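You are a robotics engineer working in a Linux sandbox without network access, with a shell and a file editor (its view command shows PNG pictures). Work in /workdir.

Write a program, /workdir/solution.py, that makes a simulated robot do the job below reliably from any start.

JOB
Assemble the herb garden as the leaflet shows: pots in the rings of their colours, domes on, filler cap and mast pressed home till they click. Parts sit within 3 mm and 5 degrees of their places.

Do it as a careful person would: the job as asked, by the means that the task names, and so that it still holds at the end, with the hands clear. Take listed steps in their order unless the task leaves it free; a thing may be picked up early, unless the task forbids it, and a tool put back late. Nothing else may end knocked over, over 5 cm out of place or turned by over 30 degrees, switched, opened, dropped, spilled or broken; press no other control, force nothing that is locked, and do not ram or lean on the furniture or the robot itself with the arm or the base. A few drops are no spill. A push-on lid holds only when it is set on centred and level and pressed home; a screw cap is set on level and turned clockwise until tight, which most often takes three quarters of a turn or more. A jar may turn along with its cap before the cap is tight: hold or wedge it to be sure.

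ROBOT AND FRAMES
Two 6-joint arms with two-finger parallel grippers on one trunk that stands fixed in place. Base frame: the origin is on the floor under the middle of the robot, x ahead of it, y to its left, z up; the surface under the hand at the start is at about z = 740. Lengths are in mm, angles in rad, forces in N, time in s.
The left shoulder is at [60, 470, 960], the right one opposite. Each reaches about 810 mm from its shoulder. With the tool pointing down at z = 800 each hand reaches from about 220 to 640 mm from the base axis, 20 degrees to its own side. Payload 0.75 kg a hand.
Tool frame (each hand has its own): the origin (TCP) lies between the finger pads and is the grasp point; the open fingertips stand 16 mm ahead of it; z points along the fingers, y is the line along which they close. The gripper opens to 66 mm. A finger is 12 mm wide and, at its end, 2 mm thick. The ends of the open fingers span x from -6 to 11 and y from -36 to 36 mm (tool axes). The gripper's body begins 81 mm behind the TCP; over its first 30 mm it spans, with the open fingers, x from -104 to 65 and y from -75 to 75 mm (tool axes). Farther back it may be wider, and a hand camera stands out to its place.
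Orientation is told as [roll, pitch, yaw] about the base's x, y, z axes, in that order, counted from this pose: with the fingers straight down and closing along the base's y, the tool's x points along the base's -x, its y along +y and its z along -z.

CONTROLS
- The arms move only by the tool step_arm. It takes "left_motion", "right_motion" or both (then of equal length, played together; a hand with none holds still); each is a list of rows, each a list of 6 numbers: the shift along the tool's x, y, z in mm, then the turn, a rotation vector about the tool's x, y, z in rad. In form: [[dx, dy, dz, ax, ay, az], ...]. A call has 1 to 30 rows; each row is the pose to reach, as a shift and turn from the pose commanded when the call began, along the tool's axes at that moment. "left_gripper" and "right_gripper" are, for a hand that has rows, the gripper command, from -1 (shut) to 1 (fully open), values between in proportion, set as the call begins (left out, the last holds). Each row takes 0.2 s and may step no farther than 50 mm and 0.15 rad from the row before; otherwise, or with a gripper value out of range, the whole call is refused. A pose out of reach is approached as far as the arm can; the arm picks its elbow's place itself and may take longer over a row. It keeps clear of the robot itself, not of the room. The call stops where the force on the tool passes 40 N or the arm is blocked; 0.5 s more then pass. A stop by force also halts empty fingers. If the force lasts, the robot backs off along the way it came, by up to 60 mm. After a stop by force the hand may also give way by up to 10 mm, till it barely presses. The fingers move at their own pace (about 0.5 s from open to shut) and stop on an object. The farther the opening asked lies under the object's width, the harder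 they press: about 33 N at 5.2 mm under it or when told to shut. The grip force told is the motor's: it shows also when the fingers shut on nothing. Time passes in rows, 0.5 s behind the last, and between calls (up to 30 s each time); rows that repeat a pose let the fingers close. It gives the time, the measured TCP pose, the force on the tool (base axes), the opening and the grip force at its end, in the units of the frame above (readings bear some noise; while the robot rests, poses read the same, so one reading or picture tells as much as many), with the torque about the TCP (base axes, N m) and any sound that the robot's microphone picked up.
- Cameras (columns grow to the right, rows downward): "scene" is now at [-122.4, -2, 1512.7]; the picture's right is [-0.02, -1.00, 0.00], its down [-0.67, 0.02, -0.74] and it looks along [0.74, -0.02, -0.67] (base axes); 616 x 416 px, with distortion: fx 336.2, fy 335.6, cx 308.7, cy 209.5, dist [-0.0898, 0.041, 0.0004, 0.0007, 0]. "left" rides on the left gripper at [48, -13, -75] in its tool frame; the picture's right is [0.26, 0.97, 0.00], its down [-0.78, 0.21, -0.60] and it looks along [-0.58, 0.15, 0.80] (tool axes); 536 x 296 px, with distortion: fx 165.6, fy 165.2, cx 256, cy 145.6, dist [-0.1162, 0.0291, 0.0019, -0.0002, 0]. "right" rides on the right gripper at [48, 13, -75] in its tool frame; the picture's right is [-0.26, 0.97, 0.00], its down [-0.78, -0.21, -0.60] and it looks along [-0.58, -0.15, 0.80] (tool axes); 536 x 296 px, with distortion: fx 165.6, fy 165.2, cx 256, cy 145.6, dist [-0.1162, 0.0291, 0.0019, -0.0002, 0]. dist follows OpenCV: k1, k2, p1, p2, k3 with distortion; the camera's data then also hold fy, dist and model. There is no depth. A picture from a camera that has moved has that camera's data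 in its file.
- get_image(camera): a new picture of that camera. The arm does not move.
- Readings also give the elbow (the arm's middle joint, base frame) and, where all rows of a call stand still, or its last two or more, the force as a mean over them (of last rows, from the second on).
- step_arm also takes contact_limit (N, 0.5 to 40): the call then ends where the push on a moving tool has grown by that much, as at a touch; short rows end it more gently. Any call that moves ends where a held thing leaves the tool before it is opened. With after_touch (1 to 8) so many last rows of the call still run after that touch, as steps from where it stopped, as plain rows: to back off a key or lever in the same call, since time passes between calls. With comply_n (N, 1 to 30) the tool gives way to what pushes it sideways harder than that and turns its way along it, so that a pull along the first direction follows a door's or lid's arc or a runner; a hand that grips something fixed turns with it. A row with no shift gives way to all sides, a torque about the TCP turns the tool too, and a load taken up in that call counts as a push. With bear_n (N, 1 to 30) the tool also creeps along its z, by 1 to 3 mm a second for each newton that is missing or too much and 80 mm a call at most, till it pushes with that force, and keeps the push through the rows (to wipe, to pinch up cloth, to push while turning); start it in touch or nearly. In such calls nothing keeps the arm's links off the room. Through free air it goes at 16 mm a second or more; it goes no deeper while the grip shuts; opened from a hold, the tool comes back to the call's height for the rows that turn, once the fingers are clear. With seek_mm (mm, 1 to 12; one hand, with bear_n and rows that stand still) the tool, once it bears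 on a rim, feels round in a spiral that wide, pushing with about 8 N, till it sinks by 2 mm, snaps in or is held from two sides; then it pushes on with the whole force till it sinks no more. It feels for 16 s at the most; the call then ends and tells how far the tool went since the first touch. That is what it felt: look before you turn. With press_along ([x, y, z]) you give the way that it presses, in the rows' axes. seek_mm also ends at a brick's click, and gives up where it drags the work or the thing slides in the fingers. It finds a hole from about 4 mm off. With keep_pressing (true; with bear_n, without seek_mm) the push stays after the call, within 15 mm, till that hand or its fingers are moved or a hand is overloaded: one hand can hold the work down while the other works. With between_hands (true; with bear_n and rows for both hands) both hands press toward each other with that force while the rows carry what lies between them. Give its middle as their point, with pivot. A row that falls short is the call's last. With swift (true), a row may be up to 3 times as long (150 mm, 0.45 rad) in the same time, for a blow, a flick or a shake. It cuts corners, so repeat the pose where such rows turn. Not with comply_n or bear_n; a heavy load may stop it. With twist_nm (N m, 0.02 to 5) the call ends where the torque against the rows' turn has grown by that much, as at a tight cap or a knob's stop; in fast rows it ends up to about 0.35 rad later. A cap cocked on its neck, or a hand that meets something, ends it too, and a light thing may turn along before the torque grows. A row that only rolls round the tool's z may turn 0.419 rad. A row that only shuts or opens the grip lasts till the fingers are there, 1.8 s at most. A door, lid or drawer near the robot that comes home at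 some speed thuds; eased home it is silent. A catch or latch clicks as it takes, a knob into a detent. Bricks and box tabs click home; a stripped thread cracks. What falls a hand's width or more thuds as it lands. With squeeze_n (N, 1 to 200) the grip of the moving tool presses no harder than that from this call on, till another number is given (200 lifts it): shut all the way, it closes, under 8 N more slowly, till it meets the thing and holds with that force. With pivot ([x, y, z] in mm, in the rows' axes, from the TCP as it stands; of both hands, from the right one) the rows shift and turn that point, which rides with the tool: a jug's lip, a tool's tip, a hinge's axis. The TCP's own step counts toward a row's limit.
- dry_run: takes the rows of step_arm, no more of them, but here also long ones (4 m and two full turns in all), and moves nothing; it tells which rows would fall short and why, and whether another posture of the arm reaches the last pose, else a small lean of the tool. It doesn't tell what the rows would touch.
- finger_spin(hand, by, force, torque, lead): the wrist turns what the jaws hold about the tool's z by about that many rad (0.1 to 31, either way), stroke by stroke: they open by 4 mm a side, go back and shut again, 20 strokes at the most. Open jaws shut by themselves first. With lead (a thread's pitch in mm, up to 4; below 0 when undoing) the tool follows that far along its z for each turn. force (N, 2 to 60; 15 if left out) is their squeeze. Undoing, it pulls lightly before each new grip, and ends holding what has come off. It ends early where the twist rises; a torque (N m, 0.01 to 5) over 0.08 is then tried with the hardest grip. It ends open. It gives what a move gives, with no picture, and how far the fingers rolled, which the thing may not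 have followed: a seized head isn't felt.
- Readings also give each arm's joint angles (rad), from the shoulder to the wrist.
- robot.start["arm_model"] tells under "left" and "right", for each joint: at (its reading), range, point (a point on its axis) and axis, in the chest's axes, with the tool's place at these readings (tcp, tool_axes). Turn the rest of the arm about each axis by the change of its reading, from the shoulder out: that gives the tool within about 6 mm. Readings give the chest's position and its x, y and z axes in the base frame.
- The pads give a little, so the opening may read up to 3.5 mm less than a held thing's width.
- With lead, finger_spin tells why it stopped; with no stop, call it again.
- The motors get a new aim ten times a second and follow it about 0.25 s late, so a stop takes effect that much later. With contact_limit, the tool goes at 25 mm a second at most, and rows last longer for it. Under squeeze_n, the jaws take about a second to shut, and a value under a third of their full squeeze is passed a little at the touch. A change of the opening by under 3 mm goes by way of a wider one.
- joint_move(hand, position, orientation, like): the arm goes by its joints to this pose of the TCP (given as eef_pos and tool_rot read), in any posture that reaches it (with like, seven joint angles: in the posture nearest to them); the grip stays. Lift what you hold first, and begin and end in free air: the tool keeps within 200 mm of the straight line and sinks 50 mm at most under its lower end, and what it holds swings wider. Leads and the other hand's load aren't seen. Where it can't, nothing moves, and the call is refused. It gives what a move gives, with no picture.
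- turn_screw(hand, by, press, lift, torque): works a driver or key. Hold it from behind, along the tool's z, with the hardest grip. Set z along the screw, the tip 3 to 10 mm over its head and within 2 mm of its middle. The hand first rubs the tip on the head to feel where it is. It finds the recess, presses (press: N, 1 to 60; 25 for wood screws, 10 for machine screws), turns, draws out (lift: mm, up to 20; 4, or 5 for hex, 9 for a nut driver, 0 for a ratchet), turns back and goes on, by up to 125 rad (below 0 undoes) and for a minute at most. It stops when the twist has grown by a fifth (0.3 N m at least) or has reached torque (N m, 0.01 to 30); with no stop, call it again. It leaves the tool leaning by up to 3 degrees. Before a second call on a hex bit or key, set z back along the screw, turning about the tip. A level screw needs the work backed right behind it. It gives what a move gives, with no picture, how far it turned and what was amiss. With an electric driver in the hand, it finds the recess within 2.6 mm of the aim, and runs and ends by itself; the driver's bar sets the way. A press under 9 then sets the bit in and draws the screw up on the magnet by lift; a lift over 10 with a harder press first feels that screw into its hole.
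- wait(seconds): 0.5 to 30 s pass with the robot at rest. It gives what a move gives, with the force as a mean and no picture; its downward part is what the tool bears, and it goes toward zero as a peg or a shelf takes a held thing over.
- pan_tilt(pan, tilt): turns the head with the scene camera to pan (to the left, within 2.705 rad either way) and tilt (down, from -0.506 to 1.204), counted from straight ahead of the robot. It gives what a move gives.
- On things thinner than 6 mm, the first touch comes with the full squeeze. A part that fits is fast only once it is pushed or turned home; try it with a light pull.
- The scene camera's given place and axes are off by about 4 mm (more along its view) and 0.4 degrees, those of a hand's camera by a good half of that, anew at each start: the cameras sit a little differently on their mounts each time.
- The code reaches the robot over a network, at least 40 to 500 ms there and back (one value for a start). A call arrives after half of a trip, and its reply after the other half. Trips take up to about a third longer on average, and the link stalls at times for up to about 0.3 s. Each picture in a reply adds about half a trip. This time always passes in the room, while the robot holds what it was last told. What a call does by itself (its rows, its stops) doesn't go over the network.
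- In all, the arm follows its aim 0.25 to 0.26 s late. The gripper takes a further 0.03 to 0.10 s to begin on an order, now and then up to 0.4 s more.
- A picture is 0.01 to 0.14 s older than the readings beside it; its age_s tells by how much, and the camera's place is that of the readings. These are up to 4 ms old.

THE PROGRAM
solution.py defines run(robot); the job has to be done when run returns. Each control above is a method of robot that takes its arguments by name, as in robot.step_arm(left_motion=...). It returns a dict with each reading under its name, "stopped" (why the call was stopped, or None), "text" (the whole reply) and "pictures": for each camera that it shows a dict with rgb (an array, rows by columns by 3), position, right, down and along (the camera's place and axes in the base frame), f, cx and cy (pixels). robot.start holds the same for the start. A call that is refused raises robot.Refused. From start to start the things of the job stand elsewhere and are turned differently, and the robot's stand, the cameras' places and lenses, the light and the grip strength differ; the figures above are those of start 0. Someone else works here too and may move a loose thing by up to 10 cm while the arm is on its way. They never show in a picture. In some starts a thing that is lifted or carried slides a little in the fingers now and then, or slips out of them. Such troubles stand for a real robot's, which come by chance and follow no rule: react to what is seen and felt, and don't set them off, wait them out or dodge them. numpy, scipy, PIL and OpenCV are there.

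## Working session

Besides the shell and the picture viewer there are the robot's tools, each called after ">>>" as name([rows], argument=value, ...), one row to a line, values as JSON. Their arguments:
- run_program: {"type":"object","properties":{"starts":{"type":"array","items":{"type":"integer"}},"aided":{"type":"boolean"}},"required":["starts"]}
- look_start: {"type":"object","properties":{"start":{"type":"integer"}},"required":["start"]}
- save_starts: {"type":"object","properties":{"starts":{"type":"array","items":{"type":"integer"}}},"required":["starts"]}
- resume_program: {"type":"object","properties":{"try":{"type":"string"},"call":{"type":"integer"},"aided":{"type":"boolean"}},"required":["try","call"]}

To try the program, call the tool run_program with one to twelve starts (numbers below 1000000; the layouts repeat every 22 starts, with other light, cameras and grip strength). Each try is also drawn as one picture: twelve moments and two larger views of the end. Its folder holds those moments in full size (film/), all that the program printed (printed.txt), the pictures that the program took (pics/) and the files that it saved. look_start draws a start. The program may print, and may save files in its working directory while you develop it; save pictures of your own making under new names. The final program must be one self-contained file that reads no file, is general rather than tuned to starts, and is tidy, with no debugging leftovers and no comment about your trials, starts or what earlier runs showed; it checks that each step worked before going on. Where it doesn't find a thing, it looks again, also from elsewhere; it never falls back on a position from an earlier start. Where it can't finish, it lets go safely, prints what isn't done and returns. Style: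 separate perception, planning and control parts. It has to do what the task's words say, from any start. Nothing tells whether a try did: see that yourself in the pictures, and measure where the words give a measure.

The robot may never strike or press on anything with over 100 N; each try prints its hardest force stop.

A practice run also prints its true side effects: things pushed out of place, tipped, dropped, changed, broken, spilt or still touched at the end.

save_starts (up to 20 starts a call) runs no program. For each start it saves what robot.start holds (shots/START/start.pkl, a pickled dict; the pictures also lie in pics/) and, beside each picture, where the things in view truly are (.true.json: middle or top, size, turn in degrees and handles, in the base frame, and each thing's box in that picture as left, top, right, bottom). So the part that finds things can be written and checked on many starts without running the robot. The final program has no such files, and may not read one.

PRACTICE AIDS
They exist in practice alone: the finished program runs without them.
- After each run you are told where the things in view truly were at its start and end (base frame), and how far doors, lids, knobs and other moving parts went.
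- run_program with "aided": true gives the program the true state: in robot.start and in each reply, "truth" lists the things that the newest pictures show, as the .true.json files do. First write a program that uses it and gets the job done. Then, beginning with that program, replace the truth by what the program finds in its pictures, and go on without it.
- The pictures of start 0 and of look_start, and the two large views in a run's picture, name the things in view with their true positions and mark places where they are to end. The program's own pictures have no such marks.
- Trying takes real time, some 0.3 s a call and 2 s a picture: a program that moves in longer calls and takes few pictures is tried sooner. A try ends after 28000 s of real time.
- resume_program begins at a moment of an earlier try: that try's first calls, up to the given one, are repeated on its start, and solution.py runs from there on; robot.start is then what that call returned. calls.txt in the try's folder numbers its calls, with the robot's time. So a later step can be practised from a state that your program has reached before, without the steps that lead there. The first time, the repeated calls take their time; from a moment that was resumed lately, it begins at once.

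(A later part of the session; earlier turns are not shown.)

```bash
cd /workdir; cat src/m_arm.py src/m_body.py
```

```text
# ======================================================================
# Control
# ======================================================================

class Setback(Exception):
    """A step did not go as planned."""


# A picture or a reading that makes no sense counts as a setback too.
SETBACKS = (Setback, ArithmeticError, LookupError, ValueError)


class Link:
    """Calls the robot's controls, hands the readings to the arms, and keeps the last sound that a catch made."""

    def __init__(self, robot):
        self.robot, self.start = robot, robot.start
        self.arms, self.catch = [], None

    def __call__(self, control, **arguments):
        try:
            reply = getattr(self.robot, control)(**arguments)
        except self.robot.Refused as refusal:
            raise Setback(f"{control} was refused: {refusal}") from None
        for sound in re.findall("snap|click|pop", str(reply.get("heard"))):
            self.catch = "open" if sound == "pop" else "shut"
        for arm in self.arms:
            if arm.side + "_eef_pos" in reply:
                arm.note(reply)
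        return reply


class Arm:
    """Moves one tool to true poses, making up for the joints' offsets, play and softness."""

    STIFFNESS = np.array([170.0, 280.0, 280.0, 85.0, 250.0, 12.0])
    TOUCH = 13.0

    def __init__(self, link, side):
        self.link, self.side = link, side
        self.home = leaning(SHOULDER[side] + (280, 0, 70), 0, 0)
        self.offsets = np.zeros(6)
        self.trim = np.zeros((2, 6))
        self.going = np.zeros(6)
        self.strain = np.zeros(6)
        self.cargo, self.held, self.span = None, None, 0.0
        link.arms.append(self)
        self.note(link.start)
        self.command = self.read
        self.camera = HandCamera(link.start["pictures"][side], self.read, self.opening)

    @property
    def q(self):
        return self.read_q + self.offsets

    @property
    def tool(self):
        return chain(self.side, self.q)[0]

    def note(self, reply):
        side = self.side
        self.opening = reply[side + "_opening"]
        self.in_touch = norm(reply[side + "_contact_force"]) > self.TOUCH
        self.read_q = np.delete(reply[side + "_joint angles"], 2)
        turn = Rotation.from_euler("xyz", reply[side + "_tool_rot"]).as_matrix()
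        self.note_pose(pose(reply[side + "_eef_pos"], turn @ FINGERS_DOWN))

    def note_pose(self, read):
        """Refine the coarse joint readings by the finer reading of the tool's pose."""
        scale = np.array([1, 1, 1, 200, 200, 200.0])
        jacobian = arm_jacobian(self.side, self.read_q) * scale[:, None]
        miss = twist_between(chain(self.side, self.read_q)[0], read) * scale
        self.read_q = self.read_q + np.linalg.solve(jacobian.T @ jacobian + 100 * np.eye(6), jacobian.T @ miss)
        self.read = read

    def look(self):
        picture = self.link("get_image", camera=self.side)["pictures"][self.side]
        self.note_pose(self.camera.read_tool(picture))
        return self.camera.view(picture, self.tool, self.opening)

    def lead(self, q, going):
        """How far each joint's aim must lie ahead of it while it goes down (-1) or up (1)."""
        torque = gravity_torque(self.side, q)
        middle = np.array([0, -5, -6, 0, 0, 0]) - torque * (0, 2.9, 0, 10, 8, 10)
        play = np.array([2.5, 12 + 1.1 * torque[1], 7.3, 2.5, 3, 3])
        return (middle + going * play) / 1000 + self.trim.mean(0) + going * (self.trim[1] - self.trim[0]) / 2

    def rows(self, path, forces=0.0):
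        """The poses to command so that the joints follow the path and the tool pushes with the forces."""
        aims, before = [], self.q + self.strain
        for q, force in zip(path, np.broadcast_to(forces, (len(path), 3))):
            self.strain = arm_jacobian(self.side, q)[:3].T @ force / 1000 / self.STIFFNESS
            aim = q + self.strain
            self.going = np.clip(self.going + (aim - before) / 0.0008, -1, 1)
            aims.append(chain(self.side, aim - self.offsets + self.lead(q, self.going))[0])
            before = aim
        return aims

    def run(self, path, opening=None):
        play({self: self.rows(path)}, **({} if opening is None else self.fingers(opening)))

    def learn(self, wanted):
        """Adjust the leads by what the last free move fell short of the wanted joint angles."""
        if self.in_touch:
            return
        short = np.clip(wanted - self.q, -0.03, 0.03)
        share = np.array([1 - self.going, 1 + self.going]) / 2
        self.trim += short * (0.3 + 0.7 * share) * (0.4, 0.7, 0.5, 0.15, 0.2, 0.15)

    def miss(self, goal):
        twist = twist_between(self.tool, goal)
        return norm(twist[:3]) + 60 * norm(twist[3:])

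    def trace(self, goals, step, spare):
        poses = [T for a, b in zip([self.tool] + goals, goals) for T in straight(a, b, step)]
        return follow(self.side, self.q, poses, spare)

    def can_reach(self, goals):
        return self.trace(goals, 2.5, 0.3) is not None

    def way_through(self, goals, step):
        path = self.trace(goals, step, 0.0)
        if path is None:
            raise Setback(f"the {self.side} arm cannot reach there")
        return path

    def glide(self, *goals, step=25.0):
        """Go straight through the goals, which may lie in touch with something."""
        self.run(self.way_through(list(goals), step))

    def steer(self, *goals, step):
        """Go straight through goals in free air."""
        path = self.way_through(list(goals), step)
        self.run(path)
        self.learn(path[-1])

    def press(self, depth, newtons):
        """Go straight down, push, and ease off to a light touch that cannot pull on the work."""
        path = self.way_through([lifted(self.tool, -depth)], 2.0)
        way = self.rows(path, -Z)
        push = self.rows(path[-1:] * 6, -np.outer(np.linspace(2, newtons, 6), Z))
        play({self: way + push + push[-1:] * 3 + push[-2::-2]})
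        self.strain = np.zeros(6)

    def fingers(self, opening):
        return {self.side + "_gripper": float(np.clip(opening / 33 - 1, -1, 1))}

    def grip(self, opening):
        play({self: [self.command] * 2}, **self.fingers(opening))

    def feel_cargo(self):
        """The fingers close much farther once a held part has left them."""
        if self.cargo and self.opening < self.span / 2:
            lost, self.cargo = self.cargo, None
            raise Setback(f"the {lost} has slipped out of the hand")

    def release(self):
        self.grip(self.opening + 12)
        self.glide(drawn_in(self.side, backed(self.tool, 45), REACH), step=12)

    def park(self):
        self.link("joint_move", hand=self.side, position=self.home[:3, 3].tolist(), orientation=[0, 0, 0])
        self.command = self.home


def play(aims, **options):
    """Send each arm through its poses and let it settle; all lists are equally long."""
    arms = list(aims)
    frames, before = [], [arm.command for arm in arms]
    for frame in zip(*aims.values()):
        twists = [twist_between(a, b) for a, b in zip(before, frame)]
        count = 1 + int(max(max(norm(t[:3]) / 45, norm(t[3:]) / 0.14) for t in twists))
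        frames += [[nudged(a, t * (k + 1) / count) for a, t in zip(before, twists)] for k in range(count)]
        before = frame
    frames.append(before)
    for first in range(0, len(frames), 30):
        chunk = frames[first:first + 30]
        for k, arm in enumerate(arms):
            local = [inv(arm.command) @ frame[k] for frame in chunk]
            options[arm.side + "_motion"] = [np.r_[T[:3, 3], rotvec(T[:3, :3])].tolist() for T in local]
        reply = arms[0].link("step_arm", **options)
        cut_short = reply["stopped"] or "out of reach" in reply["text"]
        for arm, last in zip(arms, chunk[-1]):
            arm.command = arm.read if cut_short else last
        if cut_short:
            raise Setback(reply["stopped"] or "a pose was out of reach")


class Body:
    """Both arms and the head, with what they know of the table."""

    HEAD_POSES = ((0.0, 0.8), (-0.2, 0.7), (0.2, 0.9))
    CALIBRATION_POSES = ((0, 25, 0), (-25, 35, -35), (25, 35, 35), (10, 15, -40), (-10, 15, 40))

    def __init__(self, robot):
        self.link = Link(robot)
        self.arms = {side: Arm(self.link, side) for side in SHOULDER}
        self.layout = Layout()
        self.head, self.head_mount = None, np.eye(4)

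    def other(self, arm):
        return self.arms["left" if arm.side == "right" else "right"]

    def hands(self, *without):
        """The hands and their loads as posed shapes."""
        arms = [arm for arm in self.arms.values() if arm not in without]
        return ([(hand_shape(arm.opening), arm.tool) for arm in arms]
                + [(SHAPES[arm.cargo], arm.tool @ arm.held) for arm in arms if arm.cargo])

    def room(self, arm, *without):
        other = self.other(arm)
        return Room(self.layout.things(*without) + self.hands(arm), arm_balls(other.side, other.q, other.opening))

    def travel(self, arm, goal, opening=None):
        cargo = apply(arm.held, SHAPES[arm.cargo].hull_points()) if arm.cargo else None
        path = goal is not None and route(arm.side, arm.q, goal, self.room(arm), max(arm.opening, opening or 0), cargo)
        if not path:
            raise Setback(f"no clear way for the {arm.side} arm")
        arm.run(path, opening=opening)
        arm.learn(path[-1])

    def face(self, arm, target, distance, turn, lean):
        """Bring an empty hand's camera to a view of the target; turn and lean are in degrees."""
        self.travel(arm, best_viewpoint(arm.side, target, distance, turn * DEG, lean * DEG, self.room(arm)), 66)

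    def go_home(self, arm):
        """Clear the scene camera's view; a held part stays upright."""
        if arm.cargo:
            turn = rot(-Z * bearing(arm.side, arm.tool[:3, 3]))
            self.travel(arm, pose(arm.home[:3, 3] + (90, 0, -40), turn @ arm.tool[:3, :3]))
        elif norm((arm.tool - arm.home)[:3, 3]) > 40:
            self.travel(arm, arm.home, opening=66)

    def scene(self, head=HEAD_POSES[0]):
        if head != self.head:
            self.link("pan_tilt", pan=head[0], tilt=head[1])
            self.head = head
        picture = self.link("get_image", camera="scene")["pictures"]["scene"]
        return View(picture, View.camera_of(picture) @ self.head_mount)

    # ---- finding the things

    def other_views(self, by_hand):
        """Pictures of the table from more and more places, each with the hands that it may show."""
        for head in self.HEAD_POSES[1:2 if by_hand else 3]:
            yield self.scene(head), self.hands()
        for side, sign in (("right", -1), ("left", 1)) if by_hand else ():
            arm = self.arms[side]
            for x, y, turn in ((600, 330, 0), (420, 300, -25 * sign), (520, 60, 0)) if arm.cargo is None else ():
                with suppress(Setback):
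                    self.face(arm, np.array([x, sign * y, TABLE_Z]), 330, turn, 20)
                    yield arm.look(), self.hands(arm)
            self.go_home(arm)

    def survey(self, suspects=(), by_hand=True):
        """Check that the things on the table are where they were; look for the others and for the suspects."""
        layout, view = self.layout, self.scene()
        held = [arm.cargo for arm in self.arms.values()]
        on_table = [name for name in layout.where if layout.on_table(name) and name != "leaflet"]
        sought = [name for name in on_table if name in suspects or seems_moved(layout, view, self.hands(), name)]
        sought += [name for name in SHAPES if name not in [*layout.where, *held]]
        for name in set(sought) - {"trough"}:
            layout.where.pop(name, None)
        lost, views = sought, itertools.chain([(view, self.hands())], self.other_views(by_hand))
        while lost and (seen := next(views, None)):
            lost = search(layout, *seen, lost)
        for name in layout.handled.intersection(sought, layout.where):
            with suppress(Setback):
                self.inspect(name)
        for arm in self.arms.values():
            if arm.cargo is None:
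                self.go_home(arm)
        if "trough" in lost and ("trough" not in on_table or seems_moved(layout, self.scene(), self.hands(), "trough")):
            raise Setback("the trough is not found")

    def inspect(self, name):
        """Take a close look at how a part lies that may have fallen."""
        arm = self.arms[PARTS[name].hand]
        if arm.cargo is None:
            self.face(arm, SHAPES[name].middle(self.layout.where[name]), 220, 0, 25)
            search(self.layout, arm.look(), self.hands(arm), [name])

    def calibrate(self):
        """Find the joints' offsets and the head camera's error from views of the trough."""
        first = self.layout.where["trough"]
        calibration, middle = Calibration(first), apply(first, (0, 0, 50))
        for arm in self.arms.values():
            for least, (turn, lean, spin) in itertools.product((0.62, 0.5), self.CALIBRATION_POSES):
                if least < 0.6 and calibration.is_settled(arm.side):
                    break
                arm.offsets = calibration.offsets(arm.side)
                heading = bearing(arm.side, middle) + turn * DEG
                with suppress(Setback):
                    self.travel(arm, viewpoint(arm.side, middle, 240, heading, lean * DEG, spin * DEG))
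                    view = arm.look()
                    fit = self.layout.fit(view, "trough", calibration.expected(arm.side, arm.read_q))
                    if fit.support > least:
                        calibration.add(arm.side, arm.read_q, view.tool, fit)
            self.go_home(arm)
        for side, arm in self.arms.items():
            arm.offsets = calibration.offsets(side)
        view = self.scene()
        again = self.layout.fit(view, "trough", Fit(first, slack_of(3, 0.1, 0.1, 1)))
        if again.support < 0.42 or norm((again.T - first)[:3, 3]) > 4:
            raise Setback("the trough has been moved")
        if not all(map(calibration.is_settled, self.arms)):
            raise Setback("the hands' cameras do not make out the trough")
        correction = calibration.trough() @ inv(levelled(again.T, TABLE_Z))
        self.head_mount = self.head_mount @ inv(view.camera) @ correction @ view.camera
        self.layout.where = {name: correction @ T for name, T in self.layout.where.items()}

    # ---- a held part

    def check_hold(self, arm):
        """Find the held part again; gives how it has moved in the tool frame."""
        arm.feel_cargo()
        view, loose = arm.look(), slip_slack(arm.tool, arm.held)
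        sliding = Fit(view.tool, loose).loosened(np.r_[0, 0, 7, 0, 0, 0][:, None]).slack
        lies = arm.tool @ arm.held
        over_pinch = apply(lies, SHAPES[arm.cargo].hull_points())[:, 2].max() - apply(arm.tool, PINCH)[2]
        sags = [sag for sag in (0, 14, 28, 42) if sag < max(over_pinch, 0) + 8]
        found = self.layout.track(view, arm.cargo, Fit(lies), 0.4 * loose, sliding, sags=sags)
        before, arm.held = arm.held, arm.held if found is None else inv(arm.tool) @ found[0].T
        return arm.held @ inv(before)

    def lift_clear(self, arm, level):
        """Raise the held part to that level, however it slides in the fingers; tells whether it got there."""
        for _ in range(4):
            short = level - SHAPES[arm.cargo].lowest(arm.tool @ arm.held)
            if short < 8:
                return True
            arm.glide(drawn_in(arm.side, lifted(arm.tool, short), REACH), step=10)
            self.check_hold(arm)
        return False
```

```bash
cd /workdir; cat src/n_fitting.py src/p_job.py src/z_run.py
```

```text
PUSHES = (12, 12, 15, 15, 20, 25)


class Fitting:
    """Sets a held part on its seat, steering by the camera of this hand or of the other one."""

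    UNSURE = slack_of(2.5, 2.0, 1.5, 1.5)
    DRIFT = slack_of(0.3, 0.6, 0.25, 0.25)

    def __init__(self, body, arm):
        self.body, self.layout, self.arm = body, body.layout, arm
        self.name, self.part = arm.cargo, PARTS[arm.cargo]
        self.eye = body.other(arm) if self.part.watch else arm
        self.posts = itertools.cycle(self.part.watch[1:] if self.part.watch else ())
        self.seat, self.held, self.slack = self.layout.seat(self.name), arm.held, self.UNSURE
        self.lip = self.part.corner[2] if self.part.corner else self.part.entry
        self.poise = max(4.0, self.lip / 5) if self.part.clicks else 1.0 if self.part.loose else 0.0

    def offset(self):
        """The part's pose, counted from its seat."""
        return inv(self.seat) @ self.arm.tool @ self.held

    def height(self):
        return self.offset()[2, 3]

    def depth(self):
        return self.lip - self.height()

    def is_in(self):
        """Whether the part is too low to be resting on the rim of its seat."""
        return self.depth() > 4

    def stray(self, aim=(0, 0)):
        return norm(self.offset()[:2, 3] - aim)

    def tool_for(self, offset):
        return self.seat @ offset @ inv(self.held)

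    def measure(self, touched=False):
        arm, part, watched = self.arm, self.part, self.eye is not self.arm
        if watched and touched:
            self.follow_slip()
        view, loose = self.eye.look(), slip_slack(arm.tool, self.held)
        hand = [(hand_shape(arm.opening), arm.tool)] if watched else []
        base = self.layout.sight(view, part.base, 3.0, hand + [(part.shape, arm.tool @ self.held)])
        if base is None:
            raise Setback(f"the {part.base} is not where it was")
        offset = self.offset()
        anchor = Fit(arm.tool @ self.held)
        if watched:
            anchor = base.carrying(part.seat @ offset, view.sight_slack(anchor.T[:3, 3]))
        slack = Fit(anchor.T, self.slack).loosened(0.4 * loose if touched else self.DRIFT).slack
        found = self.layout.track(view, self.name, anchor, slack, loose, hand)
        if found is None:
            raise Setback(f"the {self.name} is not seen in the hand")
        fit, anchored = found
        self.slack, self.held = fit.slack, inv(arm.tool) @ fit.T
        self.seat = anchored @ inv(offset) if watched else base.T @ part.seat
        if not watched or tilt_of(inv(arm.held) @ self.held) > 6 * DEG:
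            arm.held = self.held

    def measure_anew(self):
        """Measure from the watching hand's next viewpoint."""
        seat, (heading, lean) = self.layout.seat(self.name), next(self.posts)
        target = apply(seat, self.part.watch[0])
        self.body.face(self.eye, target, 200, heading + (yaw_of(seat) - bearing(self.eye.side, target)) / DEG, lean)
        self.measure()

    def follow_slip(self):
        """Let the holding hand's own camera tell whether the part has slid."""
        slip = self.body.check_hold(self.arm)
        if norm(apply(slip, PINCH) - PINCH) + 50 * norm(rotvec(slip[:3, :3])) > 4:
            self.held, self.slack = slip @ self.held, self.UNSURE

    def take_bearings(self):
        if self.part.watch:
            self.measure_anew()
            self.measure_anew()
            self.follow_slip()
        else:
            self.measure()

    def line_up(self, aim):
        """Come down in steps until the part hangs straight over the aim (x and y from its seat)."""
        hover = self.part.entry + self.part.clear
        for step in range(10):
            goal = self.tool_for(pose((*aim, hover if step else hover + 6)))
            self.arm.steer(*([] if self.part.loose else [lifted(goal, 5)]), goal, step=8)
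            self.measure()
            if self.is_in():
                return
            allowed = (1.4 if self.part.loose else 0.8) + 0.1 * step
            if self.height() < hover + 4 and self.stray(aim) < allowed:
                if self.part.watch and not self.part.corner:
                    self.measure_anew()
                if self.stray(aim) < allowed + 0.2:
                    return
        if self.stray(aim) > 3:
            raise Setback(f"the {self.name} does not line up with its seat")

    def tucking(self, aim, x, y):
        """The tool's poses that dip that corner into the hole, push it against the walls, and level the part there."""
        rise = min(10.0, abs(y) / 5)
        depth, inset, push = 2 + 0.6 * rise, 1.7 + 0.18 * rise, 1.7 + 0.13 * rise

        def tipped(height, outward, share):
            corner = np.r_[(x, y) + outward * np.sign((x, y)) + share * aim, self.lip + height]
            tilt = rot(share * rise / 2 * np.array([-1 / y, 1 / x, 0]))
            return self.tool_for(pose(corner, tilt) @ pose((-x, -y, 0)))

        dipped = tipped(-depth, -inset, 1)
        return [tipped(3, -inset, 1), dipped, dipped, tipped(-depth, push, 1),
                tipped(-min(depth + 3, self.lip - 1), push, 0), tipped(self.poise - self.lip, 0, 0)]

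    def lower(self, aim):
        """Lower the part into its seat; if it has corners, by the first of them that the arm can dip."""
        part, arm = self.part, self.arm
        for signs in itertools.product((1, -1), repeat=2) if part.corner else ():
            way = self.tucking(aim, *np.multiply(part.corner[:2], signs))
            if arm.can_reach(way):
                return arm.glide(*way, step=2.5)
        arm.glide(self.tool_for(pose((*aim, self.lip - 11) if part.watch else Z * self.poise)), step=4)

    def insert(self, aim):
        """Lower the part, and push it on the farther the surer it is in; tells whether it went in."""
        self.lower(aim)
        for extra in (0, 0, 0, 0) if self.part.clicks else (0, 3, 6, 9):
            self.measure(touched=True)
            if self.height() < max(self.poise + 3.5, self.part.clicks * self.lip / 2):
                return True
            if not self.is_in():
                return False
            target = max(self.poise - extra, self.height() - 2.5 * self.depth())
            self.arm.glide(self.tool_for(pose(Z * target)), step=5)
        return self.depth() > self.lip / 3

    def centre(self):
        """Even out the play that a loose part has in its seat."""
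        for step in range(12 if self.part.loose else 0):
            if self.stray() < 0.75 + 0.06 * step and self.height() < self.poise + 2:
                break
            self.arm.steer(self.tool_for(pose(Z * self.poise)), step=8)
            self.measure()

    def press_home(self):
        """Press until the catch clicks; between pushes, lift the part a little and set it straight.

        A tight part gets one push only, for the hand can wedge it; let go, it settles and can be pressed from the top.
        """
        for newtons in PUSHES:
            self.arm.press(max(self.height(), 0), newtons)
            if self.arm.link.catch == "shut" or not self.part.loose:
                return
            self.measure(touched=True)
            self.arm.glide(self.tool_for(pose(Z * (max(self.height(), 0) + 3))), step=2)
            self.measure(touched=True)
            self.centre()
        raise Setback(f"the {self.name} does not click")

    def seat_part(self):
        """Where the part does not go in, aim against the last miss, and later also a little to each side."""
        self.take_bearings()
        miss = np.zeros(2)
        for probe in ((0, 0), (0, 0), (0, 0), (1.2, 0), (0, 1.2), (-1.2, 0), (0, -1.2)):
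            aim = probe - np.clip(0.3 * miss, -1, 1)
            self.line_up(aim)
            if self.insert(aim):
                self.centre()
                return self.press_home() if self.part.clicks else None
            miss = self.offset()[:2, 3] - aim
            self.arm.glide(lifted(self.arm.tool, max(self.part.entry + self.part.clear + 3 - self.height(), 4)), step=5)
            self.slack = Fit(self.seat, self.slack).loosened(0.5 * self.UNSURE).slack
        raise Setback(f"the {self.name} does not go in")


class Job:
    """The steps of the assembly, each tried anew after a setback."""

    ATTEMPTS = 6

    def __init__(self, robot):
        self.body = Body(robot)
        self.link, self.arms, self.layout = self.body.link, self.body.arms, self.body.layout

    # ---- taking a part

    def close_in(self, arm, name, grip, spare=24):
        """Bring the fingers round a thing with some spare opening, steering by the hand's camera; gives its pose."""
        opening = min(grip_width(SHAPES[name], grip) + spare, 66)
        self.body.travel(arm, backed(self.layout.where[name] @ grip, 70), opening=opening)
        doubt = 7.0
        for distance in (22, 0, 0, 0, 0):
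            fit = self.layout.sight(arm.look(), name, doubt)
            if fit is None or not fit.count:
                raise Setback(f"the {name} is not where it was")
            self.layout.correct(name, fit.T)
            goal, doubt = backed(fit.T @ grip, distance), 1.5
            if arm.miss(goal) < 2.2 or arm.in_touch:
                break
            arm.steer(goal, step=15)
        if arm.in_touch:
            arm.glide(lifted(arm.tool, 2))
        return fit.T

    def read_holder(self, arm):
        """The mast's own faces do not show how it is turned; its holder does."""
        self.body.face(arm, apply(self.layout.where["holder"], 20 * Z), 220, 0, 25)
        fit = self.layout.sight(arm.look(), "holder", 15)
        if fit is None:
            raise Setback("the mast's holder is not where it was")
        self.layout.correct("holder", fit.T)
        self.layout.put("mast", lifted(self.layout.where["holder"], 8))

    def take(self, name):
        """Grip the part and lift it; tells whether it can be fitted from that grip."""
        part, arm, where = PARTS[name], self.arms[PARTS[name].hand], self.layout.where
        if name not in where:
            raise Setback(f"the {name} is not found")
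        if name == "mast" and "holder" in where and norm((where[name] - lifted(where["holder"], 8))[:3, 3]) < 20:
            self.read_holder(arm)
        seat, room = self.layout.seat(name), self.body.room(arm, name)
        cost, grip = best_grip(part, where[name], seat, room)
        if cost == np.inf:
            grip = Regrasp(part, seat, room).next_grip(where[name])
        if grip is None:
            raise Setback(f"no way to hold the {name}")
        lies = self.close_in(arm, name, grip)
        held = squared(inv(arm.tool) @ lies, grip)
        self.layout.handled.add(name)
        arm.grip(0)
        if abs(arm.opening + 0.5 - grip_width(part.shape, grip)) > 5:
            raise Setback(f"the fingers did not close on the {name}")
        del where[name]
        arm.cargo, arm.held, arm.span = name, held, arm.opening
        if part.clicks:
            self.link.catch = "open"
        self.body.lift_clear(arm, part.shape.lowest(lies) + 45)
        return cost < np.inf

    def put_down(self, arm):
        """Set the held part on a clear spot of the table, where it is best taken anew."""
        self.body.check_hold(arm)
        name, plan = arm.cargo, Regrasp(PARTS[arm.cargo], self.layout.seat(arm.cargo), self.body.room(arm))
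        place, tool = plan.next_place(arm.tool, arm.held)
        self.body.travel(arm, lifted(tool, 25))
        arm.steer(lifted(tool, 6), step=8)
        arm.glide(lifted(tool, -3), step=3)
        self.let_go(arm)
        self.layout.put(name, place)

    def take_to_fit(self, name):
        for _ in range(REGRASPS + 1):
            if self.take(name):
                return
            self.put_down(self.arms[PARTS[name].hand])
        raise Setback(f"no good grip on the {name}")

    # ---- fitting a part

    def carry_over(self, arm):
        """Bring the held part above its seat; a big one stops higher up first, in case it has slid."""
        part, seat = PARTS[arm.cargo], self.layout.seat(arm.cargo)
        arm.held = arm.held @ inv(best_turn(part, seat, arm.held, self.body.room(arm))[1])
        above = lifted(seat, part.entry + HOVER)
        if part.watch:
            self.body.travel(arm, drawn_in(arm.side, lifted(above, 25) @ inv(arm.held), REACH - 10))
            self.body.check_hold(arm)
        self.body.travel(arm, above @ inv(arm.held))

    def clicked(self, name):
        return PARTS[name].clicks and self.link.catch == "shut"

    def let_go(self, arm):
        """Leave the held part where it is; one that has clicked home is fitted."""
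        name, arm.cargo = arm.cargo, None
        self.layout.where[name] = arm.tool @ arm.held
        if self.clicked(name):
            self.layout.where[name] = self.layout.seat(name)
            self.layout.fitted.append(name)
        arm.release()

    def seen_offset(self, name, eye):
        """How a part that should be on its seat lies there, or None where it is not seen."""
        part, view, hand = PARTS[name], eye.look(), self.body.hands(eye)
        base = self.layout.sight(view, part.base, 3.0, hand)
        found = base and self.layout.track(view, name, base.carrying(part.seat, 0.2 * self.layout.PLAY),
                                           slack_of(1.5, 1.5, 1.5, 1.5), slack_of(4, 4, 6, 4), hand)
        return inv(found[1]) @ found[0].T if found and found[0].support > 0.55 else None

    def check_seated(self, name, eye, turns=(None, -25, 25)):
        """Whether a view shows the part in its place; the turn None is the view from where the eye is."""
        seat = self.layout.where[name] = self.layout.seat(name)
        for turn in turns:
            if turn:
                self.body.face(eye, apply(seat, 20 * Z), 190, turn, 30)
            offset = self.seen_offset(name, eye)
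            if offset is not None and norm(offset[:3, 3]) < 3.5 and tilt_of(offset) < 4 * DEG:
                self.layout.fitted.append(name)
                return True
        if offset is None:
            del self.layout.where[name]
        else:
            self.layout.where[name] = seat @ offset
        return False

    def fit_part(self, name):
        arm = self.arms[PARTS[name].hand]
        if arm.cargo is None:
            may_be_in = name in self.layout.handled and not self.layout.on_table(name)
            if may_be_in and self.check_seated(name, arm, (-25, 25)):
                return
            self.take_to_fit(name)
        self.carry_over(arm)
        fitting = Fitting(self.body, arm)
        fitting.seat_part()
        self.let_go(arm)
        if name not in self.layout.fitted and not self.check_seated(name, fitting.eye):
            raise Setback(f"the {name} does not sit right")

    def press_top(self, name):
        """Press a fitted part home with the shut fingertips, which cannot pull the catch open again."""
        arm, lies = self.arms["right"], self.layout.where[name]
        top = Z * SHAPES[name].bounds[1][2]
        cost, tool = best_touch(arm.side, apply(lies, top + 6 * Z), self.body.room(arm))
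        if cost == np.inf:
            raise Setback(f"no way to press the {name}")
        lies = self.close_in(arm, name, inv(lies) @ tool, spare=0)
        over = arm.tool
        arm.press(apply(over, FINGERTIP)[2] - apply(lies, top)[2], 16)
        arm.glide(over, backed(over, 40), step=12)
        if self.link.catch == "open":
            raise Setback(f"no click under the {name}")

    # ---- the trough

    def close_in_on_wall(self, arm, x, places):
        """Bring the fingers round the trough's end wall at x, in a way that suits all its places."""
        room = self.body.room(arm, "trough")

        def cost(grip):
            return sum(taking_effort(arm.side, place @ grip, room, 34) for place in places)

        grips = [grip for y in (-25, -40, -10) for grip in grips_at((x, y, 61), (15, 25, 35, 45), np.pi / 2)]
        self.close_in(arm, "trough", easiest(grips, cost)[1])

    def draw_trough_near(self):
        """Draw the trough to where both arms reach all of it."""
        start, arms = self.layout.where["trough"], self.arms.values()
        goal = best_trough_place(start, self.layout.things("trough", *self.layout.fitted))
        if goal is start:
            return
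        for arm, x in zip(arms, (-133.5, 133.5)):
            self.close_in_on_wall(arm, x, (start, goal))
        for arm in arms:
            arm.grip(0)
        start = self.layout.where["trough"]
        way = straight(start, goal, 8)
        pull = 8 * unit((goal - start)[:3, 3])
        holds = {arm: inv(start) @ arm.tool for arm in arms}
        paths = {arm: follow(arm.side, arm.q, [T @ hold for T in way], 0.0) for arm, hold in holds.items()}
        if None in paths.values():
            raise Setback("the arms cannot draw the trough that way")
        play({arm: arm.rows(path, pull) for arm, path in paths.items()})
        play({arm: arm.rows([arm.q]) for arm in arms})
        ends = [arm.tool @ inv(hold) for arm, hold in holds.items()]
        self.layout.put("trough", levelled(sum(ends) / 2, TABLE_Z))
        for arm in arms:
            arm.grip(30)
        for arm in arms:
            arm.glide(backed(arm.tool, 70), step=15)
        fit = self.layout.sight(self.arms["right"].look(), "trough", 5)
        if fit is None:
            raise Setback("the trough did not follow the hands")
        self.layout.correct("trough", fit.T)

    # ---- setbacks

    def back_off(self, arm):
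        """Take a hand out of touch, with what it holds unless that is fast in its seat."""
        if norm((arm.tool - arm.home)[:3, 3]) < 40:
            return
        if arm.cargo is None:
            return arm.release()
        self.body.check_hold(arm)
        clear = self.layout.seat(arm.cargo)[2, 3] + PARTS[arm.cargo].entry + 16
        if self.clicked(arm.cargo) or not self.body.lift_clear(arm, clear):
            self.let_go(arm)

    def renew_grip(self, arm, anyway):
        """Put a held part down if it cannot be fitted as it is held, or anyway."""
        if arm.cargo:
            cost, _ = best_turn(PARTS[arm.cargo], self.layout.seat(arm.cargo), arm.held, self.body.room(arm))
            if anyway or cost == np.inf:
                self.put_down(arm)

    def recover(self, regrip):
        """Take both hands out of the way after a setback; with regrip, empty them too."""
        moves = (lambda arm: self.link("wait", seconds=0.5), Arm.feel_cargo, self.back_off,
                 lambda arm: self.renew_grip(arm, regrip), self.body.go_home)
        for move, arm in itertools.product(moves, self.arms.values()):
            try:
                move(arm)
            except SETBACKS as setback:
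                print(f"While backing off: {setback}")

    def attempt(self, title, step):
        """Try a step until it works; tells whether it did."""
        for attempt in range(1, self.ATTEMPTS + 1):
            try:
                self.body.survey(("trough", "holder", title) if attempt > 1 else (), title != "calibration")
                step()
                for arm in self.arms.values():
                    self.body.go_home(arm)
                return True
            except SETBACKS as setback:
                print(f"{title}, attempt {attempt}: {setback}")
                self.recover(regrip=attempt in (3, self.ATTEMPTS))
                if title in self.layout.fitted:
                    return True
        return False

    def steps(self):
        """The titles and actions in their order. The mast's catch may spring open unheard while a hand is on it."""
        steps = [("calibration", self.body.calibrate)]
        for name in PARTS:
            steps.append((name, partial(self.fit_part, name)))
            if name == "float":
                steps.append(("drawing the trough near", self.draw_trough_near))
            if name in ("cap", "mast", "lamp"):
                steps.append((f"pressing {name}", partial(self.press_top, name)))
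        return steps

    def assemble(self):
        for arm in self.arms.values():
            arm.park()
        undone = [title for title, _ in itertools.dropwhile(lambda step: self.attempt(*step), self.steps())]
        print("Not done: " + ", ".join(undone) if undone else "The herb garden is assembled.")


def run(robot):
    Job(robot).assemble()
```

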